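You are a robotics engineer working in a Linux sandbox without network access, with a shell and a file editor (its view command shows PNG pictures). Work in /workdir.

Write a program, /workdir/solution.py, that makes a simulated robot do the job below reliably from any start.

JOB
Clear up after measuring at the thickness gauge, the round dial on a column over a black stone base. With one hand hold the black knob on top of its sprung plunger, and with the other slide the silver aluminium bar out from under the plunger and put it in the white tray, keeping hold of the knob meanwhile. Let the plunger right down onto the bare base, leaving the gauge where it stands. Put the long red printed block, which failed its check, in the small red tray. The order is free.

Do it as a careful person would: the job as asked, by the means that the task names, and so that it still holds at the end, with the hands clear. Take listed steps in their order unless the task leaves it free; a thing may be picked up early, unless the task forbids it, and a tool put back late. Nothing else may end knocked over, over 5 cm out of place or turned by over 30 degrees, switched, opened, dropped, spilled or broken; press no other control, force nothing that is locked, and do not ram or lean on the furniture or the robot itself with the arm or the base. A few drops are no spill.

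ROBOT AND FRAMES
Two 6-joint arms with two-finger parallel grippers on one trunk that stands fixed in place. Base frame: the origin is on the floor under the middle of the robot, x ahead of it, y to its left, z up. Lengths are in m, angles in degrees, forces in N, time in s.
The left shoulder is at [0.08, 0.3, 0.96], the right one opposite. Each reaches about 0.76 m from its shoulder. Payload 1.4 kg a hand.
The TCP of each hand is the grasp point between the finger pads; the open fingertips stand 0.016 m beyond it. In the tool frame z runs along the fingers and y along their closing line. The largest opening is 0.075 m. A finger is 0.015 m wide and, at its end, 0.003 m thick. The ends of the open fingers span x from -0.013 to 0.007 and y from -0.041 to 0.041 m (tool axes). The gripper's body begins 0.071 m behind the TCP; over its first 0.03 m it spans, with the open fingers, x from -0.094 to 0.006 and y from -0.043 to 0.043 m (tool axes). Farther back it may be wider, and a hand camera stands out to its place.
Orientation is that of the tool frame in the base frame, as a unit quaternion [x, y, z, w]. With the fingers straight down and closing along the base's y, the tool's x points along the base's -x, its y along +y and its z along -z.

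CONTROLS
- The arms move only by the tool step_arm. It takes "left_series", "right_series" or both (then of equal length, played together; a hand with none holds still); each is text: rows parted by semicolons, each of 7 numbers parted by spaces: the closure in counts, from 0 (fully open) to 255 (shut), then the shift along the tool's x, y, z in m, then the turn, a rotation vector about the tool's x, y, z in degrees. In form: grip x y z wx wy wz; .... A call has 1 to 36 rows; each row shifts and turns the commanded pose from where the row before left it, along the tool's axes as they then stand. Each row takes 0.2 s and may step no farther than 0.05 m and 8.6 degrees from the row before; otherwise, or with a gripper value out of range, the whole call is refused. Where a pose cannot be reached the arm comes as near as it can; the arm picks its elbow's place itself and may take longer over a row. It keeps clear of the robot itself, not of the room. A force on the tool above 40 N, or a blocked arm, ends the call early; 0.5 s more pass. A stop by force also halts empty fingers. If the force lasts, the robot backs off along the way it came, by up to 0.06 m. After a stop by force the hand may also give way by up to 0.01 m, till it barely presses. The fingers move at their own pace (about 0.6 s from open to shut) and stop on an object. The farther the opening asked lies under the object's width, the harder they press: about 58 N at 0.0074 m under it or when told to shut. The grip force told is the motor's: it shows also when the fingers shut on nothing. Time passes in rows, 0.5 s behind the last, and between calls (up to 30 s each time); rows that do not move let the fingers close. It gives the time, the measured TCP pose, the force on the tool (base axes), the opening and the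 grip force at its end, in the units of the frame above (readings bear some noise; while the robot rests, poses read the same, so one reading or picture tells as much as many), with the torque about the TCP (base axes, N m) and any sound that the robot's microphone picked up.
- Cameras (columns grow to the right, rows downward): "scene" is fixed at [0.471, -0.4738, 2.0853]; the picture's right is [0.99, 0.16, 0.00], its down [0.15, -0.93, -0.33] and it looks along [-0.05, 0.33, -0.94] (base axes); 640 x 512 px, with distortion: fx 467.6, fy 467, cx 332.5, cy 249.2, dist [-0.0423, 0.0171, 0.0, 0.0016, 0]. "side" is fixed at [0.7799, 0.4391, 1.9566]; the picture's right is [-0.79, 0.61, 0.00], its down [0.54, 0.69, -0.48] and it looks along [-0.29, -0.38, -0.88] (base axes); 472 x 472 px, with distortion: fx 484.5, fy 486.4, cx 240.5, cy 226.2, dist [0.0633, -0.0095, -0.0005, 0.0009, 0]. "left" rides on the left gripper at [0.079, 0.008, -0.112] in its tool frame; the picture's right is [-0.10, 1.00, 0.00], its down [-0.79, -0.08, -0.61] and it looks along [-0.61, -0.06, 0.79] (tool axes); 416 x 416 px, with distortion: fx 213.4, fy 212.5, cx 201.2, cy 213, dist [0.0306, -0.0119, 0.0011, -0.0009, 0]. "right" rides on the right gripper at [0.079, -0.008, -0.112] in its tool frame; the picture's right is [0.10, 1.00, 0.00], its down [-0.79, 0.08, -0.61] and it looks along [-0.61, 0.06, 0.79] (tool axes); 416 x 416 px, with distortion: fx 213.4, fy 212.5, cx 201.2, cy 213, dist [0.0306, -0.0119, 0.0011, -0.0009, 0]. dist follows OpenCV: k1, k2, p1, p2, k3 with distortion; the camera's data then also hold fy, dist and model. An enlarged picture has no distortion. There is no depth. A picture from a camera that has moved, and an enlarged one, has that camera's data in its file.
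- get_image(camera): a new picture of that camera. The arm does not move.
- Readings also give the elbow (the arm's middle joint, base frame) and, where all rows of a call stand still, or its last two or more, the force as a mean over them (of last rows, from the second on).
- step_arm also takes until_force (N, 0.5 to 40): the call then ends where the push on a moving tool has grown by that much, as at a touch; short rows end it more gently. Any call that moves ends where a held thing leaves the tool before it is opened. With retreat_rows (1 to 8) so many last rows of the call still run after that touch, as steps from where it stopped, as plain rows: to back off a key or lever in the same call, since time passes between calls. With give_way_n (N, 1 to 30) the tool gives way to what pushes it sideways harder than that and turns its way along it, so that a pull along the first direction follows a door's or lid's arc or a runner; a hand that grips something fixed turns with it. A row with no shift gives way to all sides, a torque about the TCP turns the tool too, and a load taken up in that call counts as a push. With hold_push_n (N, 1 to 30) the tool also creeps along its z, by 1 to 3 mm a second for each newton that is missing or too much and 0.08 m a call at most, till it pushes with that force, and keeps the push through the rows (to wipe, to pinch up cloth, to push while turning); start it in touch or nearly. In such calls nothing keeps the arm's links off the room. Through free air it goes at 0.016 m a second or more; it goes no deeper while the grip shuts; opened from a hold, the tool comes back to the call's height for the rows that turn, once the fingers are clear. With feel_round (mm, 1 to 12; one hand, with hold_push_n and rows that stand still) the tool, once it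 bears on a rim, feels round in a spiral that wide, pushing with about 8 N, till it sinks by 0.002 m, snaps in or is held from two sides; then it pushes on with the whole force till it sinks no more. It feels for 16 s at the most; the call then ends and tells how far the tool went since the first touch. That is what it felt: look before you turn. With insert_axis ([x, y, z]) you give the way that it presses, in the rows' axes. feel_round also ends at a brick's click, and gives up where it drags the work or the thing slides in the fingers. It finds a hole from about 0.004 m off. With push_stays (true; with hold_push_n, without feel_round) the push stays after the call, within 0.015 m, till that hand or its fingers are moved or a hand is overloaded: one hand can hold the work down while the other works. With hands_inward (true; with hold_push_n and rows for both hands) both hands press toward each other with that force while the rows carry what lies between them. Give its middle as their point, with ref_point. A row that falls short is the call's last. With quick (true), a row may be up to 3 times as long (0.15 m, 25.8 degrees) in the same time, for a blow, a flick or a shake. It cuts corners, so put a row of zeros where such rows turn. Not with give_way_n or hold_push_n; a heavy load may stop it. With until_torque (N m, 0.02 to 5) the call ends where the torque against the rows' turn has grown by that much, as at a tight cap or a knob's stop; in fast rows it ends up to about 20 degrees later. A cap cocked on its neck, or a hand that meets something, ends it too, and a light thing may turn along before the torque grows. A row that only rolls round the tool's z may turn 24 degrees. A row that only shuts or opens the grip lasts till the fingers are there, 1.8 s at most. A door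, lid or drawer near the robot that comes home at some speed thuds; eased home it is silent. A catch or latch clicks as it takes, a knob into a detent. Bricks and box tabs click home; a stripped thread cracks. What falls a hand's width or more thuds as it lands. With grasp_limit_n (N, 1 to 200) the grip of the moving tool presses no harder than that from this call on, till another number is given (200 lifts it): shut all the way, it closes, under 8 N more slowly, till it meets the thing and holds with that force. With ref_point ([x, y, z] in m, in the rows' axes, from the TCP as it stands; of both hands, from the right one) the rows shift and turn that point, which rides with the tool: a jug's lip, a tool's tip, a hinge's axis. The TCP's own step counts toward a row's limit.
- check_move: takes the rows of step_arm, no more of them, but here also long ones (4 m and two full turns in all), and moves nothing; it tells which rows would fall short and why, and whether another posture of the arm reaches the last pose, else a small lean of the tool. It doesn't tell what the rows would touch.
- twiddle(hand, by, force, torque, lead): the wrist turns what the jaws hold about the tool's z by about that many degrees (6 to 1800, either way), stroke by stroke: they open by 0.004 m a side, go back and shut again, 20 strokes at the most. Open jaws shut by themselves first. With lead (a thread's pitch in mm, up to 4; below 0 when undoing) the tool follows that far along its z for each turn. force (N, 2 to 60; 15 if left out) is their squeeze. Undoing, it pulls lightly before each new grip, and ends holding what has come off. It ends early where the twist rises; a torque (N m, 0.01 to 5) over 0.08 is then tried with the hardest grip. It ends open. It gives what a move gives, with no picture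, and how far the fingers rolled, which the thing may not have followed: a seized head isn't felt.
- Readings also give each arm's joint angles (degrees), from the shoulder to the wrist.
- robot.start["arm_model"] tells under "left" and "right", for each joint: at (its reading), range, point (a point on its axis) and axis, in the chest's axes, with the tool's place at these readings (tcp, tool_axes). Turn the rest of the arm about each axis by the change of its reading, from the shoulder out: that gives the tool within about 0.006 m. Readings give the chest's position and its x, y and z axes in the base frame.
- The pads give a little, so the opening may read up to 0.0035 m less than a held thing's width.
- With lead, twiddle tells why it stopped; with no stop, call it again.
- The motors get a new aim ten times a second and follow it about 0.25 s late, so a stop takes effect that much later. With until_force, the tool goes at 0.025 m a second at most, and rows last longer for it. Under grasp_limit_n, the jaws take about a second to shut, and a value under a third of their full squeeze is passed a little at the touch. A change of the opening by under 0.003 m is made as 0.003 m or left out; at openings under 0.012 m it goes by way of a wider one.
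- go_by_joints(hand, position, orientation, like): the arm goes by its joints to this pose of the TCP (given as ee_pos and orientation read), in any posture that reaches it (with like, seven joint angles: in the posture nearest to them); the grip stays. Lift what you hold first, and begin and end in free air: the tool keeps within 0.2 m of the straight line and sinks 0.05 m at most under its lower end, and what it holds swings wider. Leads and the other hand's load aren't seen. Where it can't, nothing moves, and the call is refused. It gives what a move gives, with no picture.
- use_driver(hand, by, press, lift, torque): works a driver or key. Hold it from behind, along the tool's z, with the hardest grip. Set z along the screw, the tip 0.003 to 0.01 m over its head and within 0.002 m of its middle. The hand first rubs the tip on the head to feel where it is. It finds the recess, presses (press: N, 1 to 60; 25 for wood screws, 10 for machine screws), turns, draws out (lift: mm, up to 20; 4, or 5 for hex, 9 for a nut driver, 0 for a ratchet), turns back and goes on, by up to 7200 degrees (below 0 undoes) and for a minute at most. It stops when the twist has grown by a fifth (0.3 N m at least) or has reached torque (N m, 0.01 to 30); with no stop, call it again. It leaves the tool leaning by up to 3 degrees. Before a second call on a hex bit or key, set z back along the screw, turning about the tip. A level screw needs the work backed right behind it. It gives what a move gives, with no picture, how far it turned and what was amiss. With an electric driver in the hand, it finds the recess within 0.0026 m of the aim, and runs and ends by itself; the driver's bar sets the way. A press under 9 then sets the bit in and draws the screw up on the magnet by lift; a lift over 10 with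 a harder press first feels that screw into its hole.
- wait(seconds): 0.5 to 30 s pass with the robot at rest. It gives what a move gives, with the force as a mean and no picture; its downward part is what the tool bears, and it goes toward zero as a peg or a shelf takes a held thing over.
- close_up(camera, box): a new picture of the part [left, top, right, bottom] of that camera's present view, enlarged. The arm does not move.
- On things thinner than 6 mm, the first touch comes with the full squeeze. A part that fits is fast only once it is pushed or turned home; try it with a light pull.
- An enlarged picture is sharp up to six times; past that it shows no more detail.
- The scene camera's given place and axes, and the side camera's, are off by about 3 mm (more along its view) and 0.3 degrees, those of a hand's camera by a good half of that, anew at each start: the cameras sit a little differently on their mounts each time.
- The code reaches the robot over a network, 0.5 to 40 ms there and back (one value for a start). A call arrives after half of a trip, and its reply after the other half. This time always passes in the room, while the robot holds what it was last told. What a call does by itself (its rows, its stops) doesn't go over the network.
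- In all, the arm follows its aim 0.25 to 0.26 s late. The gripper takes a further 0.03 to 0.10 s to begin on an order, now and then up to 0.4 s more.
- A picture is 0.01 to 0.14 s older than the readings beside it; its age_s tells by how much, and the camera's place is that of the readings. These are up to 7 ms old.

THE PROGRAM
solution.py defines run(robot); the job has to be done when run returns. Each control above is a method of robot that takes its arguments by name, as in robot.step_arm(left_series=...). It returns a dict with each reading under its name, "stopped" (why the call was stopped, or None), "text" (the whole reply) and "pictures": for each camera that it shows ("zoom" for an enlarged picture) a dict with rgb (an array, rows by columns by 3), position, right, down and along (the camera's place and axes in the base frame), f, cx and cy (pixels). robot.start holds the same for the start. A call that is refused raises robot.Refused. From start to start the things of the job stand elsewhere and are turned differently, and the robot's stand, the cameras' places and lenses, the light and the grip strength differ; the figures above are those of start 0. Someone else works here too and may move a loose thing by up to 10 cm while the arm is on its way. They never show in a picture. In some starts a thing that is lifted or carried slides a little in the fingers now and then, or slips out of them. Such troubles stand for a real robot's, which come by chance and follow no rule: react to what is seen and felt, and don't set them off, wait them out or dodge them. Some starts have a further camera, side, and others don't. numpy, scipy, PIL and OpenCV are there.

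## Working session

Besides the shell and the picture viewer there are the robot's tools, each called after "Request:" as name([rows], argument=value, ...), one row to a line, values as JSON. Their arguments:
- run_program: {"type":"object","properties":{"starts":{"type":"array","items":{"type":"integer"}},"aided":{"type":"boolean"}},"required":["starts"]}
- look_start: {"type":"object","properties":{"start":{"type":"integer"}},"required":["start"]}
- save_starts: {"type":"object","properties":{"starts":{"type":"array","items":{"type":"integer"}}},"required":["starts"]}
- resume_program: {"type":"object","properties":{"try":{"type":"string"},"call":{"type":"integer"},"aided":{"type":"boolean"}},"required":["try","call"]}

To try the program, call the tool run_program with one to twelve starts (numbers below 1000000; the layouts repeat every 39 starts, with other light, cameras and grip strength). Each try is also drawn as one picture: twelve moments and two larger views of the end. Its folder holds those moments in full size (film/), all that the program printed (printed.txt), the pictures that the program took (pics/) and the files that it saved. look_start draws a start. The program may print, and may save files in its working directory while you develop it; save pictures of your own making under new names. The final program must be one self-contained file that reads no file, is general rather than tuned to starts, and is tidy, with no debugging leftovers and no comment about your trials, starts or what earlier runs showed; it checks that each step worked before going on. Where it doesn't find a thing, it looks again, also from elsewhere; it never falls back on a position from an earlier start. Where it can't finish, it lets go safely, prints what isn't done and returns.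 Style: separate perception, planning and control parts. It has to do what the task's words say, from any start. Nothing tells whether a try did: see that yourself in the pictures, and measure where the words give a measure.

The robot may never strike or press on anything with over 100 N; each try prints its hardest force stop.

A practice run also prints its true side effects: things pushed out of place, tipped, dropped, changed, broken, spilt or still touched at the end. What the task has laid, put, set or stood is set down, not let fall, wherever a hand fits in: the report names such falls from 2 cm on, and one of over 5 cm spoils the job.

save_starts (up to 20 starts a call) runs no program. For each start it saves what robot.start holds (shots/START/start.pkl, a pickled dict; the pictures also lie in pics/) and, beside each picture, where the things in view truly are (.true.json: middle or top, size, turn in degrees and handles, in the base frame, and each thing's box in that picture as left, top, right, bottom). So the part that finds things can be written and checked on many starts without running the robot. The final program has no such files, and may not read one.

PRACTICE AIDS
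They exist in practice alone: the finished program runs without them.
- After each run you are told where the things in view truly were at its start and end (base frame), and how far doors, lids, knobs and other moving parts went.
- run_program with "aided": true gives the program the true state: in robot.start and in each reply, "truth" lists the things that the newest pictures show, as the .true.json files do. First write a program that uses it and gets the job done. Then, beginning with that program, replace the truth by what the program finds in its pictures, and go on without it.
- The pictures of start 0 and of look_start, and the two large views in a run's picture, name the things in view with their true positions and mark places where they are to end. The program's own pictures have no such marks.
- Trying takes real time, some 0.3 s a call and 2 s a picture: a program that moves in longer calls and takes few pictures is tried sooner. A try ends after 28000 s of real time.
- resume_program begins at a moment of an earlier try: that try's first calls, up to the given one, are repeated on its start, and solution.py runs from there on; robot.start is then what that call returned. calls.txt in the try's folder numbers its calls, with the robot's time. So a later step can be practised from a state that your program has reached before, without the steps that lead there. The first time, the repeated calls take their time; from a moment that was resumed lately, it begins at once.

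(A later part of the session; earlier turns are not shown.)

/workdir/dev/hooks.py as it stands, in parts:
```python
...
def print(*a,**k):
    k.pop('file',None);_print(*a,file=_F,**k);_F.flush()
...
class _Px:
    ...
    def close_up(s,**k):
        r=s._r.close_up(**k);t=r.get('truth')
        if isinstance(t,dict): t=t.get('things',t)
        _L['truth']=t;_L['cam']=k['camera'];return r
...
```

```bash
cd /workdir/dev; cat src/10_geometry.py; cat src/30_eyes.py
```

```text
"""Clears up at the thickness gauge: the red block goes into the red tray; then one hand holds the
plunger's knob while the other slides the bar out and lays it in the white tray, and the plunger is
let down onto the base.

Geometry    poses, the shapes of the things and the arms' kinematics.
Perception  fits those shapes to the edges in pictures. The fixed cameras find the things; a hand's
            camera measures where the hand truly is beside them, and how its load sits.
Planning    free paths, grasps, ways into a tray, and where to bring a tray that is too far off.
Control     moves the soft arms in short corrected steps, and checks each skill as it goes.

Lengths are in m and angles in degrees; a pose is a 4 x 4 matrix, in the base frame unless said otherwise.
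"""

import collections
import contextlib
import copy
import itertools

import cv2
import numpy as np
from scipy.spatial.transform import Rotation

# ======================================================================================
# Geometry: poses, solids and the shapes of the things
# ======================================================================================

BENCH = 0.86                       # height of the bench top
X, Y, Z = np.eye(3)


def turn(axis, degrees):
    """Rotation matrix about a unit axis."""
    return cv2.Rodrigues(np.radians(degrees) * np.asarray(axis, float))[0]


def pose(rotation=np.eye(3), place=(0, 0, 0)):
    T = np.eye(4)
    T[:3, :3], T[:3, 3] = rotation, place
    return T


def standing(x, y, yaw, z=BENCH):
    return pose(turn(Z, yaw), (x, y, z))


def inverse(T):
    return pose(T[:3, :3].T, -T[:3, :3].T @ T[:3, 3])


def apply(T, points):
    return np.asarray(points) @ T[:3, :3].T + T[:3, 3]


def shifted(T, shift):
    return pose(T[:3, :3], T[:3, 3] + shift)


def swivel(point, degrees, axis=Z):
    """A turn about a line through a point, by default the upright one."""
    rotation = turn(axis, degrees)
    return pose(rotation, point - rotation @ point)


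def yaw_of(T):
    return np.degrees(np.arctan2(T[1, 0], T[0, 0]))


def difference(A, B):
    """The shift (m) and the rotation vector (degrees) that lead from A to B, in base axes."""
    spin = Rotation.from_matrix(B[:3, :3] @ A[:3, :3].T).as_rotvec()
    return B[:3, 3] - A[:3, 3], np.degrees(spin)


def apart(A, B):
    shift, spin = difference(A, B)
    return np.linalg.norm(shift), np.linalg.norm(spin)


def moved(T, shift, spin):
    return pose(turn(spin, 1) @ T[:3, :3], T[:3, 3] + shift)


def between(A, B, share):
    shift, spin = difference(A, B)
    return moved(A, share * shift, share * spin)


def along_line(a, b, spacing):
    """Evenly spread points on a line, each with the line's direction."""
    a, b = np.asarray(a, float), np.asarray(b, float)
    length = np.linalg.norm(b - a)
    count = max(1, int(length / spacing))
    points = a + np.outer((np.arange(count) + 0.5) / count, b - a)
    return np.hstack([points, np.tile((b - a) / length, (count, 1))])


def along_outline(half_x, half_y, radius, z, spacing):
    """Points and directions round a level rectangle with rounded corners (or a circle)."""
    samples = []
    cx, cy = half_x - radius, half_y - radius
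    centres = np.array([(cx, cy, z), (-cx, cy, z), (-cx, -cy, z), (cx, -cy, z)])
    count = max(1, int(radius * np.pi / 2 / spacing))
    for k in range(4):
        angle = (k + (np.arange(count) + 0.5) / count) * np.pi / 2
        out = np.stack([np.cos(angle), np.sin(angle), 0 * angle], 1)
        samples.append(np.hstack([centres[k] + radius * out, np.cross(Z, out)]))
        side = radius * turn(Z, 90 * (k + 1))[:, 0]
        a, b = centres[k] + side, centres[(k + 1) % 4] + side
        if np.linalg.norm(b - a) > spacing:
            samples.append(along_line(a, b, spacing))
    return np.vstack(samples)


class Box:
    """A box, given by its extents in the frame of its thing, or in a frame set in that."""

    def __init__(self, x, y, z, drawn=True, frame=np.eye(4)):
        extent = np.array([x, y, z], float)
        self.frame = frame @ pose(place=extent.mean(1))
        self.half = (extent[:, 1] - extent[:, 0]) / 2
        self.drawn = drawn

    def corners(self):
        return apply(self.frame, self.half * list(itertools.product((-1, 1), repeat=3)))

    def excess(self, p):
        return np.abs(p) - self.half

    def distance(self, points):
        over = self.excess(apply(inverse(self.frame), points))
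        return np.linalg.norm(np.maximum(over, 0), axis=1) + np.minimum(over.max(1), 0)

    def passage(self, eye, rays, half):
        """Where rays from the eye enter and leave, as shares of their length."""
        a, b = (-half - eye) / rays, (half - eye) / rays
        return np.minimum(a, b).max(1), np.maximum(a, b).min(1)

    def hides(self, eye, points):
        to_own = inverse(self.frame)
        eye = apply(to_own, eye)
        rays = apply(to_own, points) - eye + 1e-9
        enter, leave = self.passage(eye, rays, np.maximum(self.half - 0.0003, 0.0002))
        return (enter < leave) & (enter < 1) & (leave > 0)

    def own_edges(self, eye, spacing):
        lines = []
        for axis in range(3):
            for signs in itertools.product((-1, 1), repeat=2):
                middle = np.insert(signs, axis, 0) * self.half
                reach = np.eye(3)[axis] * max(self.half[axis] - 0.0015, 0.0005)
                lines.append(along_line(middle - reach, middle + reach, spacing))
        return np.vstack(lines)

    def edges(self, eye, spacing):
        own = self.own_edges(apply(inverse(self.frame), eye), spacing)
        return np.hstack([apply(self.frame, own[:, :3]), own[:, 3:] @ self.frame[:3, :3].T])


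class Cylinder(Box):
    """A cylinder, upright unless it is given another rotation."""

    def __init__(self, centre, radius, length, rotation=np.eye(3)):
        self.frame = pose(rotation, centre)
        self.half = np.array([radius, radius, length / 2])
        self.drawn = True

    def excess(self, p):
        return np.stack([np.hypot(p[:, 0], p[:, 1]), np.abs(p[:, 2])], 1) - self.half[1:]

    def passage(self, eye, rays, half):
        enter, leave = super().passage(eye, rays, half)
        a, b = (rays[:, :2] ** 2).sum(1), rays[:, :2] @ eye[:2]
        root = np.sqrt(np.maximum(b * b - a * (eye[:2] @ eye[:2] - half[0] ** 2), 0))
        return np.maximum(enter, (-b - root) / a), np.minimum(leave, (-b + root) / a)

    def own_edges(self, eye, spacing):
        radius, _, end = self.half
        lines = [along_outline(radius, radius, radius, z, spacing) for z in (-end, end)]
        away = np.hypot(eye[0], eye[1])
        if away > radius:
            for sign in (-1, 1):
                angle = np.arctan2(eye[1], eye[0]) + sign * np.arccos(radius / away)
                at = radius * np.array([np.cos(angle), np.sin(angle), 0])
                lines.append(along_line(at - end * Z, at + end * Z, spacing))
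        return np.vstack(lines)


class Wire(Box):
    """A line through some points; it shows, but hides nothing."""

    def __init__(self, points):
        self.frame, self.points, self.drawn = pose(), points, True

    def hides(self, eye, points):
        return np.zeros(len(points), bool)

    def own_edges(self, eye, spacing):
        return np.vstack([along_line(a, b, spacing) for a, b in zip(self.points, self.points[1:])])


class Fillet:
    """A rounded edge that runs level round a rectangle with rounded corners."""

    def __init__(self, half_x, half_y, rounding, z, radius):
        self.outline, self.radius = (half_x - radius, half_y - radius, rounding - radius, z), radius

    def edges(self, eye, spacing):
        line = along_outline(*self.outline, spacing)
        aside = np.cross(line[:, 3:], line[:, :3] - eye)
        aside = np.pad(self.radius * aside / np.linalg.norm(aside, axis=1, keepdims=True), ((0, 0), (0, 3)))
        return np.vstack([line + aside, line - aside]) if self.radius else line


class Flanks:
    """The upright silhouettes of a wall that runs round a rectangle with rounded corners."""

    def __init__(self, half_x, half_y, rounding, low, high):
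        self.ring, self.rise = along_outline(half_x, half_y, rounding, low, 0.001)[:, :3], (high - low) * Z

    def edges(self, eye, spacing):
        rays = self.ring - eye
        bearing = np.arctan2(rays @ np.cross(Z, eye), -rays[:, :2] @ eye[:2])
        return np.vstack([along_line(at, at + self.rise, spacing)
                          for at in self.ring[[bearing.argmin(), bearing.argmax()]]])


class Thing:
    """Solids and further visible outlines, with a pose whose origin is the middle of the foot.
    A tray also has points within its walls."""

    def __init__(self, name, colour, size, solids, outlines=(), walls=()):
        self.name, self.colour, self.size = name, colour, np.array(size)
        self.solids, self.outlines, self.walls = solids, list(outlines), walls
        self.pose = None

    def at(self, T):
        other = copy.copy(self)
        other.pose = T
        return other

    @property
    def middle(self):
        return apply(self.pose, self.size[2] / 2 * Z)

    @property
    def level(self):
        return bool(self.pose[2, 2] > np.cos(np.radians(6)))

    def resting(self, z=BENCH):
        """The thing as it would lie on a level surface right under it."""
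        return self.at(standing(*self.middle[:2], yaw_of(self.pose), z))

    def tipped(self, axis, degrees):
        """The thing turned about one of its own axes, with its lowest corner as high as before."""
        other = self.at(swivel(self.middle, degrees, self.pose[:3, :3] @ axis) @ self.pose)
        return other.at(shifted(other.pose, (self.corners()[:, 2].min() - other.corners()[:, 2].min()) * Z))

    def corners(self):
        return apply(self.pose, np.vstack([solid.corners() for solid in self.solids]))

    def distance(self, points):
        own = apply(inverse(self.pose), points)
        return np.min([solid.distance(own) for solid in self.solids], axis=0)

    def hides(self, eye, points):
        to_own = inverse(self.pose)
        eye, own = apply(to_own, eye), apply(to_own, points)
        return np.any([solid.hides(eye, own) for solid in self.solids], axis=0)

    def edges(self, eye, spacing):
        """Points on all edges that could show from the eye, and the edges' directions there."""
        eye = apply(inverse(self.pose), eye)
        parts = [solid for solid in self.solids if solid.drawn] + self.outlines
        own = np.vstack([part.edges(eye, spacing) for part in parts])
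        return apply(self.pose, own[:, :3]), own[:, 3:] @ self.pose[:3, :3].T


def lies_in(thing, tray):
    """Whether a thing lies flat on the floor of a tray."""
    own = apply(inverse(tray.pose), thing.corners())
    return (np.abs(own[:, :2]) < tray.size[:2] / 2 + 0.002).all() and own[:, 2].max() < thing.size[2] + 0.01


def bedded(thing, tray):
    """A thing as it would lie flat on the floor of a tray, as near as can be to where it is."""
    own = inverse(tray.pose) @ thing.resting().pose
    play = np.maximum(tray.size[:2] / 2 - TRAY_WALL - np.abs(own[:2, :2]) @ thing.size[:2] / 2, 0)
    return thing.at(tray.pose @ pose(own[:3, :3], (*np.clip(own[:2, 3], -play, play), TRAY_FLOOR)))


def overlap(things, others):
    """How deep the walls of trays reach into any of the things."""
    return max([0, *(-thing.distance(apply(tray.pose, tray.walls)).min() for tray in things + others
                     for thing in things if len(tray.walls) and not len(thing.walls))])


def is_over(thing, other):
    """Whether the middle of a thing is over the footprint of another."""
    return bool((np.abs(apply(inverse(other.pose), thing.middle)[:2]) < other.size[:2] / 2).all())


def lies_on(thing, other):
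    return thing.level and is_over(thing, other)


def bearers(thing, others):
    """The nearest of the others, in a list, if the thing lies on or in it, or leans against it."""
    points = thing.edges(Z, 0.008)[0]
    under = [other for other in others if is_over(thing, other)]
    nearest = sorted(others, key=lambda other: other.distance(points).min())
    return (under or ([] if thing.level else nearest))[:1]


def tray(name, colour, size, wall, rounding, foot, floor_shows):
    a, b, height = size[0] / 2, size[1] / 2, size[2]
    upright = (foot, height - wall / 4)
    solids = [Box((foot - a, a - foot), (foot - b, b - foot), (0, TRAY_FLOOR), False)]
    ring = np.array([(a, rounding - b), (a, b - rounding), (a - rounding, b), (rounding - a, b)])
    ring = np.vstack([ring, -ring])
    for start, (dx, dy) in zip(ring, np.roll(ring, -1, 0) - ring):
        frame = standing(*start, np.degrees(np.arctan2(dy, dx)), 0)
        solids.append(Box((0, np.hypot(dx, dy)), (0, wall), upright, False, frame))
    outlines = [Fillet(a, b, rounding, height - wall / 2, wall / 2), Fillet(a, b, rounding, foot, foot),
                Flanks(a, b, rounding, *upright)]
    if floor_shows:
        outlines.append(Fillet(a - wall, b - wall, rounding - wall, TRAY_FLOOR, 0))
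    walls = [along_outline(a - wall / 2, b - wall / 2, rounding - wall / 2, z, 0.008)[:, :3]
             for z in (height / 2, height - wall / 2)]
    return Thing(name, colour, size, solids, outlines, np.vstack(walls))


def block(length, width, height):
    solid = Box((-length / 2, length / 2), (-width / 2, width / 2), (0, height))
    return Thing("block", "red", (length, width, height), [solid])


def slotted_bar(length, width):
    """A square bar with a tapering slot along each side."""
    end, half = length / 2, width / 2
    side = half * np.array([(0, -1, 1), (0, -0.355, 1), (0, -0.2, 0.7), (0, 0.2, 0.7), (0, 0.355, 1)])
    profile = np.vstack([side @ turn(X, 90 * k) for k in range(4)]) + half * Z
    outlines = [Wire(np.vstack([profile, profile[:1]]) + x * X) for x in (-end, end)]
    outlines += [Wire([point - end * X, point + end * X]) for k, point in enumerate(profile) if k % 5 not in (2, 3)]
    return Thing("bar", "pale", (length, width, width), [Box((-end, end), (-half, half), (0, width), False)], outlines)


# The gauge's x points from the dial's face to the column. Its plunger is a thing of its
# own, with the origin under the foot.
STONE = 0.04                       # height of the gauge's base
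PLUNGER_X = -0.033
KNOB_HEIGHT = 0.2045               # of the knob's middle over the plunger's foot
KNOB_WIDTH = 0.022
GAUGE = Thing("gauge", "black", (0.16, 0.11, 0.23), [
    Box((-0.08, 0.08), (-0.055, 0.055), (0, STONE)),
    Cylinder((0.056, 0, 0.135), 0.009, 0.19),                             # column
    Box((-0.021, 0.07), (-0.013, 0.013), (0.152, 0.1715)),                # arm
    Box((0.014, 0.046), (-0.011, 0.011), (0.17, 0.184), False),           # power switch
    Cylinder((-0.034, 0, 0.16), 0.0382, 0.026, turn(Y, 90)),              # dial
    Box((-0.0478, -0.047), (-0.0265, 0.0265), (0.16, 0.182)),             # display
    Box((-0.053, -0.047), (-0.009, 0.009), (0.137, 0.149), False)])       # zero button
< truncated lines 361-444 >
... go along with it."""
    groups = []
    for k, thing in enumerate(things[1:], 1):
        along, across = thing.pose[:3, 0], thing.pose[:3, 1]
        if thing.name == "plunger":
            groups.append(Freedoms([k], thing.middle, np.r_[2 * spread * Z, 0, 0, 0]))
        elif things[0].name == "gauge" and lies_on(thing, things[0]):
            groups.append(Freedoms([k], thing.middle, [np.r_[6 * spread * along, 0, 0, 0],
                                                       np.r_[spread / 2 * across, 0, 0, 0], np.r_[0, 0, 0, 2 * Z]]))
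        else:
            groups.append(floating([k], thing.middle, 2 * spread, 1500 * spread))
    return groups + [sliding(range(len(things)), things[0].middle, spread, 500 * spread)]


def shows_through(picture, thing, trays):
    """The share of the edges of trays behind a thing that the picture shows all the same."""
    bare, behind = (Fit(picture, trays, [], front).refined(np.zeros(0), (1.5,)) for front in ([], [thing]))
    return (bare.support @ bare.seen - behind.support @ behind.seen) / (bare.seen.sum() - behind.seen.sum() + 20)


def fit_resting(picture, guesses, others):
    """The likeliest way in which a thing rests, or None; the first guess may settle it. Edges
    that the trays among the other things account for do not count."""
    trays, masked = [other for other in others if len(other.walls)], copy.deepcopy(picture)
    for column, row in Fit(picture, trays, []).linearised(np.zeros(0), 2)[0].round().astype(int).tolist():
        cv2.circle(masked.covered, (column, row), 2, 1, -1)
    fits = []
    for guess in guesses:
        level = Freedoms([0], guess.middle, np.diag([0.005, 0.005, 0.001, 0.7, 0.7, 5]))
        fit = likeliest(masked, [guess], level if guess.level else floating([0], guess.middle, 0.003, 4), others)
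        found = fit.things[0]
        if found.level == guess.level and shows_through(picture, found, trays) < SURE:
            if guess is guesses[0] and fit.support[0] - fit.clash > BEYOND_DOUBT:
                return fit
            fits.append((colour_share(picture, found), fit))
    least = max([0.5, *(share - 0.15 for share, _ in fits)])
    return max((fit for share, fit in fits if share > least), key=lambda fit: fit.evidence, default=None)


class Eyes:
    """Keeps the poses of the things, by name, and brings them up to date from pictures."""

    def __init__(self, rig):
        self.rig, self.things = rig, {}
        self.doubted = set()       # names of the things that may have gone from their poses
        self.witnesses = {}        # of each thing: the cameras that can make it out where it is
        self.homes = {}            # of each thing: where it was first seen
        self.handled = set()       # names of the trays that a hand may have moved
        self.bench = None          # pose of the bench's front edge
        self.overhead = [camera for camera in ("scene", "side") if camera in rig.robot.start["pictures"]]

    def __getitem__(self, kind):
        return self.things[kind.name]

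    def knows(self, kind):
        return kind.name in self.things

    def trusts(self, kind):
        return self.knows(kind) and kind.name not in self.doubted

    def keep(self, *things):
        self.things.update({thing.name: thing for thing in things})
        self.doubted -= {thing.name for thing in things}

    def doubt(self, kind):
        self.doubted.add(kind.name)

    def forget(self, *kinds):
        for kind in kinds:
            self.things.pop(kind.name, None)

    def others(self, *kinds):
        return [thing for name, thing in self.things.items() if name not in [kind.name for kind in kinds]]

    def home(self, tray):
        """Where a tray belongs. Unless it has been moved, by whomever, its latest pose tells that best."""
        now = self[tray].pose
        first = min((self.homes[tray.name] @ pose(turn(Z, yaw)) for yaw in (0, 180)), key=lambda T: apart(T, now)[1])
        return first if tray.name in self.handled or 0.03 < apart(first, now)[0] < 0.12 else now

    def gauge_parts(self):
        return [GAUGE, PLUNGER] + [BAR] * (self.knows(BAR) and lies_on(self[BAR], self[GAUGE]))

    def bearers(self, kind):
        """A list of the one thing that this lies on or in, or leans against; empty on the bare bench."""
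        return bearers(self[kind], self.others(kind, PLUNGER))

    def placed(self, picture, camera):
        """Puts a hand's camera where it truly is, for a picture that has it where it is read."""
        hand = self.rig.hands.get(camera)
        if hand:
            mount = pose() if hand.calibration.mount is None else hand.calibration.mount
            picture.move(hand.pose @ mount @ inverse(hand.read_pose))
        return picture

    def frame(self, camera, points, margin):
        """The part of a camera's view that holds the points, with a margin round them."""
        whole = Picture(self.rig.robot.start["pictures"][camera])
        if camera in self.rig.hands:
            hand = self.rig.hands[camera]
            whole.move(hand.read_pose @ inverse(hand.first_pose))
        if points is None:
            return [0, 0, *whole.size.tolist()]
        uv = self.placed(whole, camera).project(points)
        span = np.ptp(uv, axis=0) + 2 * margin * whole.f / max(np.median(whole.depth(points)), 0.1)
        size = whole.size * np.clip((span / whole.size).max(), 0.2, 1)
        corner = np.clip((uv.min(0) + uv.max(0) - size) / 2, 0, whole.size - size)
        return np.concatenate([corner, corner + size]).astype(int).tolist()

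    def picture(self, camera, points=None, margin=0.0):
        """A close-up of some points, or the whole view, with what the robot covers in it marked."""
        reply = self.rig.robot.close_up(camera=camera, box=self.frame(camera, points, margin))
        picture = self.placed(Picture(reply["pictures"]["zoom"]), camera)
        for side, hand in self.rig.hands.items():
            for finger in (-1, 1):
                points = apply(hand.pose, finger_points(FINGER, hand.opening, finger))
                if (picture.depth(points) > 0.02).all():
                    picture.fill(picture.covered, points)
            body = carried(hand.pose, PALM) if side == camera else hand.spheres() + (0, 0, 0, 0.008)
            for *centre, radius in body[picture.depth(body[:, :3]) > 0.04]:
                column, row = picture.project(np.array(centre)).astype(int).tolist()
                cv2.circle(picture.covered, (column, row), int(radius * picture.f / picture.depth(centre)), 1, -1)
        picture.covered = cv2.dilate(picture.covered, np.ones((7, 7), np.uint8))
        return picture

    def blockers(self, things):
        return self.others(*things) + [hand.held for hand in self.rig.hands.values() if hand.load]

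    def exposed(self, camera, thing):
        """Whether a fixed camera has a thing in view, past the robot."""
        whole, corners = Picture(self.rig.robot.start["pictures"][camera]), thing.corners()
        spheres = np.vstack([hand.spheres() for hand in self.rig.hands.values()])
        spans = np.linalg.norm(whole.project(corners)[:, None] - whole.project(spheres[:, :3]), axis=2)
        free = (spans > (spheres[:, 3] + 0.01) * whole.f / whole.depth(spheres[:, :3])).all(1)
        return (free & whole.shows(corners)).mean() > 0.8

    def examine(self, camera, guess):
        """Fits a thing in a close-up. Gives it, back on the bench, with its parts, and how sure that is.
        The slant of a hand's camera is told by that of the thing."""
        things = gauge_with_parts(guess.pose) if guess.name == GAUGE.name else [guess]
        picture = self.picture(camera, np.vstack([thing.corners() for thing in things]), 0.034)
        errors = (0.004, 0.15) if camera in self.overhead else (0.005, 2.0)
        freedoms = own_freedoms(things, 0.008) + [floating(range(len(things)), picture.eye, *errors)]
        fit = Fit(picture, things, freedoms, self.blockers(things)).solved()
        first, sight = fit.things[0], fit.things[0].middle - picture.eye
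        if camera not in self.overhead:
            sight = Rotation.align_vectors([Z], [first.pose[:3, 2]])[0].apply(sight)
        place = picture.eye + sight * (guess.middle[2] - picture.eye[2]) / sight[2]
        levelled = standing(*place[:2], yaw_of(first.pose), guess.pose[2, 3]) @ inverse(first.pose)
        sure = fit.support @ fit.seen / max(fit.seen.sum(), 1) - fit.clash - overflow(picture, first, fit.blockers)
        sure *= min(fit.seen[0] / 60, colour_share(picture, first) / 0.6, 1)
        if guess.name == BLOCK.name and sure > SURE:
            hollow = Fit(picture, [RED_TRAY.at(first.pose)], [floating([0], first.middle, 0.004, 2)]).solved()
            sure *= hollow.support[0] < SURE
        return [thing.at(levelled @ thing.pose) for thing in fit.things], sure

    def search(self, kind, camera):
        """Looks for a thing all over the bench, where most of it would be in view and there is room for it."""
        picture, best, surest = self.picture(camera), None, SURE
        known = [other for other in self.others(kind, PLUNGER) if self.trusts(other)]

        def taken(thing):
            return any(np.linalg.norm((thing.middle - other.middle)[:2]) < 0.03
                       or other.name == GAUGE.name and overlap([other], [thing]) > 0.012 for other in known)

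        for guess in (guess for shape in stances(kind) for guess in candidates(picture, shape, self.bench, 8)):
            if not taken(guess) and open_share(picture, guess, known) > 0.6:
                things, sure = self.examine(camera, guess)
                if sure > surest and not taken(things[0]):
                    best, surest = things, sure
                if surest > CERTAIN:
                    break
        if best:
            self.keep(*best)
            self.witnesses[kind.name] = {camera}
            self.homes.setdefault(kind.name, best[0].pose)
        return bool(best)

    def confirm(self, kind):
        """Checks from above that a thing is where it was. Unless it is in doubt, it is taken to
        have stayed while the robot hides it from its witnesses."""
        cameras = [camera for camera in self.overhead if self.knows(kind) and self.exposed(camera, self[kind])]
        fits = {camera: self.examine(camera, self[kind]) for camera in cameras}
        sightings = {camera: things for camera, (things, sure) in fits.items() if sure > SURE}
        witnesses = self.witnesses.get(kind.name, set(self.overhead))
        if sightings:
            self.witnesses[kind.name] = witnesses.difference(cameras).union(sightings)
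            things = next(iter(sightings.values()))
            if not self.trusts(kind) or apart(things[0].pose, self[kind].pose)[0] > 0.015:
                self.keep(*things)
        elif witnesses.intersection(cameras):
            self.doubt(kind)
        return self.trusts(kind)

    def find(self, kind):
        return self.confirm(kind) or any(self.search(kind, camera) for camera in self.overhead)

    def measure_mount(self, hand):
        """Finds from the open fingers how the hand's camera sits."""
        fingers = FINGERS.at(hand.pose)
        picture = self.picture(hand.side, apply(hand.pose, np.vstack([wire.points for wire in FINGERS.solids])), 0.005)
        picture.covered[:] = 0
        fit = Fit(picture, [fingers], [floating([0], picture.eye, 0.0012, 0.12)]).solved()
        if fit.score > LIKELY:
            hand.calibration.mount = inverse(fit.things[0].pose) @ hand.pose

    def measure_load(self, hand, picture):
        """Finds how the load sits in the fingers; it may have slid or tipped in them."""
        here, held = hand.pose, hand.held
        pad, across = apply(here, PAD), here[:3, 1]
        firm, loose = (Freedoms([0], pad, np.kron(np.eye(2), here[:3, :3].T) * play[:, None])
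                       for play in (FIRM_SEAT, LOOSE_SEAT))
        fit = likeliest(picture, [held], firm, self.others())
        if fit.support[0] < BEYOND_DOUBT:
            guesses = [held.at(shifted(swivel(pad, tilt, across) @ held.pose, slide * np.cross(across, Z)))
                       for tilt, slide in SLIPS]
            slipped = likeliest(picture, guesses, loose, self.others())
            if slipped.support[0] > SURE and slipped.evidence > fit.evidence + 8:
                fit = slipped
        if fit.support[0] > LIKELY:
            hand.load = held.at(inverse(here) @ fit.things[0].pose)

    def look(self, hand, *kinds, spread=0.002):
        """Measures with the hand's camera where the hand truly is beside these things, how they
        lie, and how its load sits. Gives those of them that the picture bears out."""
        if hand.calibration.mount is None and hand.opening > OPEN - 0.001:
            self.measure_mount(hand)
        things, load = [self[kind] for kind in kinds], [hand.held] if hand.load else []
        here, doubt = hand.pose, hand.calibration.doubt(hand.joints)
        errors = Freedoms(range(len(things)), here[:3, 3], doubt.T)
        margin = 0.01 + 2 * np.linalg.norm(doubt[:3], axis=1).max()
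        picture = self.picture(hand.side, np.vstack([thing.corners() for thing in things + load]), margin)
        if load:
            self.measure_load(hand, picture)
        for play in (spread, MOVED):
            fit = Fit(picture, things, own_freedoms(things, play) + [errors], self.blockers(things)).solved()
            if fit.support[0] < LIKELY or np.linalg.norm(fit.amounts[-6:]) < SURPRISING:
                break
        least = SURE if kinds[0].name in (BLOCK.name, BAR.name) else LIKELY
        least += overflow(picture, fit.things[0], fit.blockers)
        if fit.seen[0] < 30 or fit.support[0] < least or colour_share(picture, fit.things[0], load) < 0.5:
            return []
        error = errors.motion(fit.amounts[-6:])
        hand.calibration.learn(inverse(error) @ here, doubt, np.linalg.inv(fit.certainty)[-6:, -6:])
        seen = [k for k in range(len(things)) if fit.support[k] > LIKELY]
        self.keep(*(fit.things[k].at(inverse(error) @ fit.things[k].pose) for k in seen))
        return [kinds[k] for k in seen]

    def look_round(self, hand, kind, reach, least):
        """Whether the hand's camera finds a thing at rest within reach of its pose. On the bare
        bench it has to be certain; on or in another thing, it has to have the least support."""
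        others = self.others(kind)
        guesses = list(resting_places(self[kind], others, reach))
        picture = self.picture(hand.side, np.vstack([guess.corners() for guess in guesses]), 0.005)
        fit = fit_resting(picture, guesses, others)
        if fit and fit.evidence > 15:
            found = fit.things[0].resting(fit.start[0].pose[2, 3]) if fit.things[0].level else fit.things[0]
            if fit.support[0] > (least if bearers(found, others) else CERTAIN):
                self.keep(found)
                return True
        self.doubt(kind)
        return False
```

```bash
cd /workdir/dev; sed -n 358,400p src/10_geometry.py; sed -n 1,50p src/30_eyes.py; cat hooks.py; cat resume.py; cat mk.sh; grep -n "FINGER\b\|^PAD\|^OPEN\|^PALM\|def finger_points\|def hand_spheres" -A3 src/15_arm.py | head -90
```

```text
    Cylinder((-0.034, 0, 0.16), 0.0382, 0.026, turn(Y, 90)),              # dial
    Box((-0.0478, -0.047), (-0.0265, 0.0265), (0.16, 0.182)),             # display
    Box((-0.053, -0.047), (-0.009, 0.009), (0.137, 0.149), False)])       # zero button
PLUNGER = Thing("plunger", "black", (KNOB_WIDTH, KNOB_WIDTH, 0.214), [
    Cylinder((0, 0, 0.0015), 0.004, 0.003),
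    Cylinder((0, 0, 0.1), 0.0023, 0.192),
    Cylinder((0, 0, KNOB_HEIGHT), 0.0109, 0.018)])
BAR = slotted_bar(0.12, 0.02)
BLOCK, BLOCK_ON_SIDE = block(0.07, 0.04, 0.025), block(0.07, 0.025, 0.04)
TRAY_WALL, TRAY_FLOOR = 0.0023, 0.003
WHITE_TRAY = tray("white tray", "pale", (0.13, 0.11, 0.0396), 0.0018, 0.0098, 0.0023, False)
RED_TRAY = tray("red tray", "red", (0.08, 0.056, 0.026), TRAY_WALL, 0.0057, 0.0022, True)


def stances(kind):
    """The shapes that a thing has as it lies on one or another of its faces."""
    return [BLOCK, BLOCK_ON_SIDE] if kind.name == BLOCK.name else [kind]


def brim(thing):
    """The height of a thing; of the gauge, that of its base."""
    return min(thing.size[2], STONE)


# ======================================================================================
# Perception: where the hands and the things truly are
# ======================================================================================

ERROR_SPREAD = np.array([0.7, 0.7, 0.5, 3.0, 1.8, 1.8] + [0.0035] * 3 + [0.6] * 3)
ERROR_DRIFT = np.array([0.3, 0.3, 0.3, 0.8, 0.9, 0.7] + [0.0025] * 3 + [0.4] * 3)
FIRM_SEAT = np.array([0.0015, 0.0004, 0.0015, 0.5, 2, 0.5])    # play of a held thing, in the tool's axes
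LOOSE_SEAT = np.array([0.008, 0.0005, 0.008, 0.7, 5, 0.7])
SLIPS = ((0, 0), (-10, 0), (10, 0), (-20, 0), (20, 0), (0, 0.018), (0, -0.018))     # its tilts and slides
SURPRISING, MOVED = 4, 0.01        # an arm seems off by so many spreads: allow that things were moved by so much
LIKELY, SURE, CERTAIN, BEYOND_DOUBT = 0.4, 0.5, 0.62, 0.78     # shares of a thing's edges that a picture bears out


class Calibration:
    """A Kalman filter over the errors of one arm, which drift as its posture changes. In the first
    posture, q, the shift of the arm makes up for what the joints' offsets do to the TCP."""

    def __init__(self, side, q):
        self.arm, self.posture = Arm(side), q
        ties = np.eye(12)
        ties[6:9, :6] = -self.slopes(q)[:3, :6]
        self.covariance = ties @ np.diag(ERROR_SPREAD ** 2) @ ties.T
        self.prior = self.arm, self.posture, self.covariance
        self.mount = None          # correction of the camera's place, in the tool frame

    def unlearn(self):
        self.arm, self.posture, self.covariance = self.prior

    def slopes(self, q):
        """How the tool shifts and turns with each error."""
        here = self.arm.tool(q)
        others = (Arm(self.arm.side, self.arm.errors + step) for step in np.diag(0.01 * ERROR_SPREAD))
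        return np.array([np.concatenate(difference(here, arm.tool(q))) for arm in others]).T / (0.01 * ERROR_SPREAD)

    def doubt(self, q):
        """Six shifts and turns by which the tool may be off in this posture."""
        travelled = np.linalg.norm(q - self.posture)
        self.covariance = self.covariance + np.diag(ERROR_DRIFT ** 2) * min(0.06 + travelled / 60, 1.5)
        self.posture, slopes = q, self.slopes(q)
        return np.linalg.cholesky(slopes @ self.covariance @ slopes.T)

    def learn(self, true_pose, doubt, remaining):
        """Takes in a measured pose of the tool, and the covariance that remains of the doubt."""
        gain = self.covariance @ self.slopes(self.posture).T @ np.linalg.inv(doubt @ doubt.T)
        for _ in range(4):
            miss = np.concatenate(difference(self.arm.tool(self.posture), true_pose))
            self.arm = Arm(self.arm.side, self.arm.errors + gain @ miss)
        self.covariance = self.covariance - gain @ doubt @ (np.eye(6) - remaining) @ (gain @ doubt).T




# ---------------- dev hooks
import pickle,time,traceback
np.set_printoptions(precision=4,suppress=True,linewidth=200)
_L={'follow':[],'fits':[],'pic':None,'n':0,'rig':None,'truth':None}
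_F=open('log.txt','w');_print=print
def print(*a,**k):
    k.pop('file',None);_print(*a,file=_F,**k);_F.flush()
def _wrap(cls,name,after=None,before=None):
    old=getattr(cls,name)
    def new(self,*a,**k):
        if before: before(self,*a,**k)
        r=old(self,*a,**k)
        if after: after(self,r,*a,**k)
        return r
    setattr(cls,name,new)
def _t(): return '%6.1f'%_L['rig'].readings['t']
def _nm(a): return ','.join(getattr(x,'name',getattr(x,'side','')) for x in a if hasattr(x,'name') or hasattr(x,'side'))
class _Px:
    def __init__(s,r): s._r=r
    def __getattr__(s,n): return getattr(s._r,n)
    def close_up(s,**k):
        r=s._r.close_up(**k);t=r.get('truth')
        if isinstance(t,dict): t=t.get('things',t)
        _L['truth']=t;_L['cam']=k['camera'];return r
def _rig(self,r,robot): _L['rig']=self;self.robot=_Px(robot)
_wrap(Rig,'__init__',_rig)
def _step(self,r,**k):
    ex=[f'{a}: {b}' for a,b in self.readings.items() if a=='stopped' and b or 'reach' in a or 'sound' in a or 'hear' in a]
    if r or ex: print(_t(),'  !!',r,ex)
_wrap(Rig,'step',_step)
def _fol(self,r,post):
    _L['follow'].append((self.side,_L['rig'].readings['t'],np.array(post),self.joints,self.way,self.sag.copy(),self.order,self.closure,_L['rig'].readings[self.side+'_contact_force']))
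_wrap(Hand,'follow',_fol)
def _set0(self,*a,**k): _L['n']=len(_L['follow']);_L['m']=difference(self.pose,a[0])[0]
def _set(self,r,goal,w,*a,**k):
    if len(_L['follow'])>_L['n']: print(_t(),'   settle',self.side[0],len(_L['follow'])-_L['n'],np.round(1000*_L['m'],1),'->',np.round(1000*difference(self.pose,goal)[0],1),'%.1f'%self.miss(goal,w))
_wrap(Hand,'settle',_set,_set0)
def _cr0(self,goal,*a,**k): _L['c']=(len(_L['follow']),self.pose[:3,3],goal)
def _cr(self,r,goal,*a,**k):
    n,p,g=_L['c'];d=g[:3,3]-p;d/=np.linalg.norm(d)+1e-9;P=np.array([self.arm.tool(f[3])[:3,3]-p for f in _L['follow'][n:]]);off=P-np.outer(P@d,d)
    print(_t(),'   creep',self.side[0],len(P),'len %.0f'%(1000*np.linalg.norm(g[:3,3]-p)),'off',np.round(1000*np.linalg.norm(off,axis=1),1),'F',_L['rig'].readings[self.side+'_contact_force'])
_wrap(Hand,'creep',_cr,_cr0)
def _grip(self,r,*a): print(_t(),'   grip',self.side[0],a,'%.1f'%(1000*self.opening),_L['rig'].readings[self.side+'_grip_force'])
_wrap(Hand,'shut',_grip)
def _op(self,r,*a): print(_t(),'   open',self.side[0],['%.1f'%(1e3*x) for x in a],'%.1f'%(1000*self.opening),_L['rig'].readings[self.side+'_grip_force'])
_wrap(Hand,'open',_op)
def _sol(self,r,*a):
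    if _L.get('mute'): return
    p=self.picture;_L['last']=r
    uv=r.linearised(r.amounts,4)[0]
    im=p.rgb[:,:,::-1].copy();im[p.covered>0]=(im[p.covered>0]*0.8+np.array([50,20,0])).astype(np.uint8)
    for u,v in uv: cv2.circle(im,(int(u*16),int(v*16)),10,(0,255,0),-1,cv2.LINE_AA,4)
    for h in _L['rig'].hands.values():
        if h.load and _L['cam']==h.side:
            for u,v in Fit(p,[h.held],[],r.things).linearised(np.zeros(0),4)[0]: cv2.circle(im,(int(u*16),int(v*16)),10,(0,200,255),-1,cv2.LINE_AA,4)
    k=len(_L['fits']);cv2.putText(im,f'{k} {_t()} {r.things[0].name} {r.support[0]:.2f}',(4,16),0,0.55,(255,0,255),2)
    cv2.imwrite(f'fit{k:03d}.jpg',im)
    _L['fits'].append(dict(t=_L['rig'].readings['t'],rgb=cv2.imencode('.png',p.rgb)[1],cov=cv2.imencode('.png',p.covered)[1],eye=p.eye,axes=p.axes,f=p.f,centre=p.centre,start=[(t.name,t.pose) for t in self.start],end=[(t.name,t.pose) for t in r.things],fr=[(g.members,g.pivot,g.twists) for g in self.freedoms],bl=[(t.name,t.pose) for t in self.blockers],support=r.support,seen=r.seen,truth=_L['truth'],cam=_L['cam'],hands={n:(h.pose,h.read_pose,h.joints,h.opening) for n,h in _L['rig'].hands.items()}))
_wrap(Fit,'solved',_sol)
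_lik=likeliest
def likeliest(*a):
    _L['mute']=True;r=_lik(*a);_L['mute']=False;_L.setdefault('lik',[]).append(r);return r
_fi=fit_resting
def fit_resting(*a):
    _L['fi']=_fi(*a);return _L['fi']
def _ml0(self,hand,p): _L['h0']=hand.held;_L['lik']=[]
def _ml(self,r,hand,p):
    a,b=_L['h0'],hand.held;T=hand.pose;ax=np.array([np.cross(T[:3,1],Z),T[:3,1],Z])
    print(_t(),'   load',' '.join('%.2f/%d'%(F.support[0],F.seen[0]) for F in _L['lik']),np.round(1000*ax@(b.middle-a.middle),1),'%.1f'%apart(a.pose,b.pose)[1])
_wrap(Eyes,'measure_load',_ml,_ml0)
def _li(self,r,hand,kind,tray,*a):
    F=_L['fi']
    if F is None: return print(_t(),'  round none')
    _sol(F,F);print(_t(),f'  round#{len(_L["fits"])-1}',tray,r,'%.2f/%d'%(F.support[0],F.seen[0]),np.round(F.things[0].middle,3),'tilt %.0f'%np.degrees(np.arccos(min(F.things[0].pose[2,2],1))))
_wrap(Eyes,'look_round',_li)
def _lk0(self,hand,*a,**k): _L['p0']=hand.pose
def _lk(self,r,hand,*kinds,**k):
    F=_L['last'];sh,sp=difference(_L['p0'],hand.pose)
    print(_t(),f'  look#{len(_L["fits"])-1}',hand.side[0],_nm(kinds),len(r),np.round(F.support,2),F.seen,'corr',np.round(sh*1000,1),np.round(sp,1),'own',np.round(F.amounts[:-6],1))
_wrap(Eyes,'look',_lk,_lk0)
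def _ex(self,r,cam,g): print(_t(),f'  examine#{len(_L["fits"])-1}',cam,g.name,'%.2f'%r[1],np.round(r[0][0].middle,3),'%.0f'%yaw_of(r[0][0].pose),np.round(_L['last'].support,2))
_wrap(Eyes,'examine',_ex)
def _mm(self,r,hand): print(_t(),'  mount',hand.side,'%.2f'%_L['last'].score,None if hand.calibration.mount is None else np.round(1000*hand.calibration.mount[:3,3],1))
_wrap(Eyes,'measure_mount',_mm)
for _n in [n for n in vars(Worker) if not n.startswith('_') and n not in('space','travel','look','check_load','run','fallen','check_knob','plunger_rest','withdraw','choose_end')]:
    _wrap(Worker,_n,None,(lambda n:lambda self,*a,**k:print(_t(),n,self.hand.side[0],_nm(a)))(_n))
_rp=Job.report
def _rep(self,what,sb):
    if sb: _print('NOT DONE',what,sb)
    return _rp(self,what,sb)
Job.report=_rep
def _wf(name,show):
    old=globals()[name]
    def new(*a,**k):
        r=old(*a,**k)
        if r is not None and (type(r) is not tuple or r[0] is not None): print(_t(),'   plan',name,show(r))
        return r
    globals()[name]=new
_g=lambda g:'w%.0f o%.0f hp%s x%.0f'%(g.width*1e3,g.opening*1e3,np.round(heading_and_pitch(g.tool)),1e3*apply(g.tool,PAD)[0])
_wf('choose_grasp',_g);_wf('end_grasp',lambda r:_g(r[0])+' c%.1f'%r[1])
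_si=Setback.__init__
def _sb(self,*a): print(_t(),'SETBACK',*a);_print(_t(),str(a[0])[:90]);Exception.__init__(self,*a)
Setback.__init__=_sb
_pe=Job.persist
def _per(self,step,*a,**k):
    def guarded(*a):
        try: return step(*a)
        except Setback: raise
        except Exception as e: traceback.print_exc(file=_F);_print('FAULT',repr(e));raise
    return _pe(self,guarded,*a,**k)
Job.persist=_per
_run=run
def run(robot):
    t=time.time()
    try: _run(robot)
    except Exception as e: traceback.print_exc(file=_F);_print('CRASH',repr(e))
    finally:
        pickle.dump({k:_L[k] for k in('follow','fits')},open('log.pkl','wb'));print('real %.0f s, cpu %.0f'%(time.time()-t,time.process_time()))

_run2=run
class _Rs:
    def __init__(s,r):
        s._r=r;s.start=dict(r.start);P=dict(s.start.get('pictures',{}))
        for c in('scene','side','left','right'):
            if c not in P:
                try: P.update(r.get_image(camera=c)['pictures'])
                except Exception as e: _print('no',c,e)
        s.start['pictures']=P
    def __getattr__(s,n): return getattr(s._r,n)
Job.clear_block=lambda self:None
def run(robot): _run2(_Rs(robot))
#!/bin/bash
cd /workdir/dev; if [ "$1" = final ]; then cat src/*.py > ../solution.py; elif [ "$1" = inject ]; then cat src/*.py hooks.py inject.py > ../solution.py; else cat src/*.py hooks.py > ../solution.py; fi; python -c "import ast;ast.parse(open('/workdir/solution.py').read())"; wc -l ../solution.py
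11:OPEN = 0.075
12:PAD = np.array([-0.002, 0, 0.008])                             # middle of the fingers' ends
13-
14-# A finger's outline in the tool frame: x, z and its thickness there.
15:FINGER = 0.001 * np.array([(-9, 16, 3), (6, 16, 3), (7, 0, 5.5), (8, -10, 8), (9, -25, 15), (12, -42, 18),
16-                           (10, -70, 20), (-40, -70, 20), (-90, -70, 12), (-88, -55, 10), (-64, -45, 9),
17-                           (-44, -31, 7), (-31, -18, 5), (-16, 6, 4)])
18-# The rest of the hand as spheres in the tool frame: x, y, z and radius.
19:PALM = 0.001 * np.array([(x, y, -82, 12) for x in (-83, -50, -17) for y in (-40, -14, 14, 40)]
20-                        + [(-44, 0, z, 32) for z in (-112, -138, -166)] + [(-86, 0, -105, 17)])
21-CAMERA_STALK = 0.001 * np.array([(x, 0, -123, 12) for x in (0, 20, 40, 60)]
22-                                + [(90, y, -123, 16) for y in (-9, 9)])
--
45:def finger_points(outline, opening, side):
46-    """The inner and outer face of one finger in the tool frame."""
47-    x, z, thickness = outline.T
48-    return np.vstack([np.stack([x, side * (opening / 2 + out * thickness), z], 1) for out in (0, 1)])
--
55:def hand_spheres(opening, spacing=0.009, padding=0.0):
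56-    """The hand in the tool frame; the padding goes round all of it but the fingers."""
57-    rim = np.vstack([np.linspace(a, b, int(np.hypot(*(b - a)[:2]) / spacing) + 1, endpoint=False)
58:                     for a, b in zip(FINGER, np.roll(FINGER, -1, 0))])
59-    fingers = np.vstack([finger_points(rim, opening, side) for side in (-1, 1)])
60-    return np.vstack([as_spheres(fingers), np.vstack([PALM, CAMERA_STALK]) + (0, 0, 0, padding)])
61-
```

```bash
cd /workdir; cat > solution.py <<'E'
import numpy as np
from scipy.spatial.transform import Rotation
def run(robot):
    s=robot.start
    for k in ('t','right_ee_pos','right_grip_width','right_grip_force','right_contact_force','right_joint angles','stopped'): print(k,s.get(k))
    print([k for k in s if 'reach' in k or 'sound' in k])
    for cam in ('right','side','scene'):
        r=robot.get_image(camera=cam)
        t=r.get('truth'); t=t.get('things',t) if isinstance(t,dict) else t
        for x in t:
            if 'block' in x.get('name','') or 'red' in x.get('name',''): print(cam,{k:v for k,v in x.items() if k!='box'})
    robot.close_up(camera='right',box=[110,60,320,270])
E
```

```text
(no output)
```

Request:
resume_program(try="runs/060_start851", call=103, aided=true)

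```text
start 851: the program ran to its end; ended at 123 s after 4 calls; force stops 0; side effects: rough block is still touched; picture: runs/061_start851/film.png
truly, at the start (base frame, m): thickness gauge lifting knob middle [0.547, -0.32, 1.087], slid to 0.0195 (shut 0.0, open 0.04); profile offcut middle [0.552, -0.31, 0.91], turned -90.0 degrees; flake tray middle [0.611, -0.04, 0.88], turned 111.0 degrees; rough printed block middle [0.554, -0.512, 0.872], turned 37.0 degrees; red parts tray middle [0.647, -0.713, 0.873], turned 24.0 degrees; thickness gauge zero button middle [0.53, -0.32, 1.003], slid to -0.0 (shut 0.0, open 0.003); thickness gauge middle [0.58, -0.32, 0.975], turned -90.0 degrees; assembly bench swatches drawer middle [0.696, 0.33, 0.745], slid to 0.0 (shut 0.0, open 0.33); thickness gauge power switch middle [0.61, -0.32, 1.037], turned to -12.0 degrees (shut -12.0, open 12.0); flexible printed bumper middle [0.8, 0.27, 0.87]; flexible printed bumper middle [0.8, 0.37, 0.87]; assembly bench fittings drawer middle [0.696, -0.22, 0.745], slid to 0.0 (shut 0.0, open 0.33)
truly, at the end (base frame, m): thickness gauge lifting knob middle [0.547, -0.32, 1.087], slid to 0.0195 (shut 0.0, open 0.04); profile offcut middle [0.552, -0.31, 0.91], turned -90.0 degrees; flake tray middle [0.611, -0.04, 0.88], turned 111.0 degrees; rough printed block middle [0.626, -0.691, 0.89], turned 90.0 degrees; red parts tray middle [0.627, -0.694, 0.873], turned 2.0 degrees; assembly bench prints drawer middle [0.696, -0.77, 0.745], slid to 0.0 (shut 0.0, open 0.33); battery cell middle [0.815, -0.76, 0.869], turned -90.0 degrees; ribbon roll middle [0.83, -0.64, 0.881], turned -90.0 degrees; battery cell middle [0.815, -0.85, 0.869], turned -90.0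 degrees; ribbon roll middle [0.83, -0.55, 0.881], turned -90.0 degrees; battery cell middle [0.87, -0.76, 0.869], turned -90.0 degrees; printed knob middle [0.8, -0.47, 0.871], turned -90.0 degrees; battery cell middle [0.87, -0.85, 0.869], turned -90.0 degrees; unfinished test cube middle [0.87, -0.44, 0.867], turned -72.0 degrees; thickness gauge middle [0.58, -0.32, 0.975], turned -90.0 degrees; layer-shifted test cube middle [0.851, -0.392, 0.87], turned -81.0 degrees
truly, parts that move: thickness gauge lifting knob slides from 0 (shut) to 40 (open) mm: 19.5 at the start, 19.5 to 19.5 on the way, 19.5 at the end; thickness gauge zero button slides from 0 (shut) to 3 (open) mm: -0 at the start, -0 to -0 on the way, -0 at the end; assembly bench swatches drawer slides from 0 (shut) to 330 (open) mm: 0 at the start, 0 to 0 on the way, 0 at the end; thickness gauge power switch turns from -12 (shut) to 12 (open) degrees: -12 at the start, -12 to -12 on the way, -12 at the end; assembly bench fittings drawer slides from 0 (shut) to 330 (open) mm: 0 at the start, 0 to 0 on the way, 0 at the end; assembly bench prints drawer slides from 0 (shut) to 330 (open) mm: 0 at the start, 0 to 0 on the way, 0 at the end
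t 123.2
right_ee_pos [0.6169, -0.6957, 0.9101]
right_grip_width 0.0391
right_grip_force 32.4
right_contact_force [3.2, -4.0, -2.5]
right_joint angles [-42.5, 63.3, 0.0, 46.7, 8.7, 54.0, -20.9]
stopped None
[]
right {'name': 'rough printed block', 'centre': [0.626, -0.691, 0.89], 'size': [0.04, 0.07, 0.025], 'yaw': 90.0, 'tilt': 11, 'foot_top_z': [0.871, 0.908]}
right {'name': 'red parts tray', 'centre': [0.627, -0.694, 0.873], 'size': [0.08, 0.056, 0.026], 'yaw': 2.0, 'tilt': 0, 'foot_top_z': [0.86, 0.886]}
side {'name': 'rough printed block', 'centre': [0.626, -0.691, 0.89], 'size': [0.04, 0.07, 0.025], 'yaw': 90.0, 'tilt': 11, 'foot_top_z': [0.871, 0.908]}
side {'name': 'red parts tray', 'centre': [0.627, -0.694, 0.873], 'size': [0.08, 0.056, 0.026], 'yaw': 2.0, 'tilt': 0, 'foot_top_z': [0.86, 0.886]}
scene {'name': 'rough printed block', 'centre': [0.626, -0.691, 0.89], 'size': [0.04, 0.07, 0.025], 'yaw': 90.0, 'tilt': 11, 'foot_top_z': [0.871, 0.908]}
scene {'name': 'red parts tray', 'centre': [0.627, -0.694, 0.873], 'size': [0.08, 0.056, 0.026], 'yaw': 2.0, 'tilt': 0, 'foot_top_z': [0.86, 0.886]}
```

Request:
resume_program(try="runs/060_start851", call=105, aided=true)

```text
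start 851: the program ran to its end; ended at 125 s after 4 calls; force stops 0; side effects: reject tray is still touched; picture: runs/062_start851/film.png
truly, at the start (base frame, m): thickness gauge lifting knob middle [0.547, -0.32, 1.087], slid to 0.0195 (shut 0.0, open 0.04); profile offcut middle [0.552, -0.31, 0.91], turned -90.0 degrees; flake tray middle [0.611, -0.04, 0.88], turned 111.0 degrees; rough printed block middle [0.554, -0.512, 0.872], turned 37.0 degrees; red parts tray middle [0.647, -0.713, 0.873], turned 24.0 degrees; thickness gauge zero button middle [0.53, -0.32, 1.003], slid to -0.0 (shut 0.0, open 0.003); thickness gauge middle [0.58, -0.32, 0.975], turned -90.0 degrees; assembly bench swatches drawer middle [0.696, 0.33, 0.745], slid to 0.0 (shut 0.0, open 0.33); thickness gauge power switch middle [0.61, -0.32, 1.037], turned to -12.0 degrees (shut -12.0, open 12.0); flexible printed bumper middle [0.8, 0.27, 0.87]; flexible printed bumper middle [0.8, 0.37, 0.87]; assembly bench fittings drawer middle [0.696, -0.22, 0.745], slid to 0.0 (shut 0.0, open 0.33)
truly, at the end (base frame, m): thickness gauge lifting knob middle [0.547, -0.32, 1.087], slid to 0.0195 (shut 0.0, open 0.04); profile offcut middle [0.552, -0.31, 0.91], turned -90.0 degrees; flake tray middle [0.611, -0.04, 0.88], turned 111.0 degrees; rough printed block middle [0.624, -0.691, 0.877], turned 89.0 degrees; red parts tray middle [0.623, -0.692, 0.873], turned 0.0 degrees; assembly bench prints drawer middle [0.696, -0.77, 0.745], slid to 0.0 (shut 0.0, open 0.33); battery cell middle [0.815, -0.76, 0.869], turned -90.0 degrees; ribbon roll middle [0.83, -0.64, 0.881], turned -90.0 degrees; battery cell middle [0.815, -0.85, 0.869], turned -90.0 degrees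; ribbon roll middle [0.83, -0.55, 0.881], turned -90.0 degrees; battery cell middle [0.87, -0.76, 0.869], turned -90.0 degrees; printed knob middle [0.8, -0.47, 0.871], turned -90.0 degrees; battery cell middle [0.87, -0.85, 0.869], turned -90.0 degrees; unfinished test cube middle [0.87, -0.44, 0.867], turned -72.0 degrees; thickness gauge middle [0.58, -0.32, 0.975], turned -90.0 degrees; layer-shifted test cube middle [0.851, -0.392, 0.87], turned -81.0 degrees
truly, parts that move: thickness gauge lifting knob slides from 0 (shut) to 40 (open) mm: 19.5 at the start, 19.5 to 19.5 on the way, 19.5 at the end; thickness gauge zero button slides from 0 (shut) to 3 (open) mm: -0 at the start, -0 to -0 on the way, -0 at the end; assembly bench swatches drawer slides from 0 (shut) to 330 (open) mm: 0 at the start, 0 to 0 on the way, 0 at the end; thickness gauge power switch turns from -12 (shut) to 12 (open) degrees: -12 at the start, -12 to -12 on the way, -12 at the end; assembly bench fittings drawer slides from 0 (shut) to 330 (open) mm: 0 at the start, 0 to 0 on the way, 0 at the end; assembly bench prints drawer slides from 0 (shut) to 330 (open) mm: 0 at the start, 0 to 0 on the way, 0 at the end
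t 125.1
right_ee_pos [0.6128, -0.6957, 0.9058]
right_grip_width 0.0423
right_grip_force 0.1
right_contact_force [7.5, -6.2, -0.6]
right_joint angles [-42.7, 62.5, 0.0, 49.0, 7.8, 54.3, -21.1]
stopped None
[]
right {'name': 'rough printed block', 'centre': [0.624, -0.691, 0.877], 'size': [0.04, 0.07, 0.025], 'yaw': 89.0, 'tilt': 1, 'foot_top_z': [0.864, 0.889]}
right {'name': 'red parts tray', 'centre': [0.623, -0.692, 0.873], 'size': [0.08, 0.056, 0.026], 'yaw': 0.0, 'tilt': 1, 'foot_top_z': [0.86, 0.887]}
side {'name': 'rough printed block', 'centre': [0.624, -0.691, 0.877], 'size': [0.04, 0.07, 0.025], 'yaw': 89.0, 'tilt': 1, 'foot_top_z': [0.864, 0.889]}
side {'name': 'red parts tray', 'centre': [0.623, -0.692, 0.873], 'size': [0.08, 0.056, 0.026], 'yaw': 0.0, 'tilt': 1, 'foot_top_z': [0.86, 0.887]}
scene {'name': 'rough printed block', 'centre': [0.624, -0.691, 0.877], 'size': [0.04, 0.07, 0.025], 'yaw': 89.0, 'tilt': 1, 'foot_top_z': [0.864, 0.889]}
scene {'name': 'red parts tray', 'centre': [0.623, -0.692, 0.873], 'size': [0.08, 0.056, 0.026], 'yaw': 0.0, 'tilt': 1, 'foot_top_z': [0.86, 0.887]}
```

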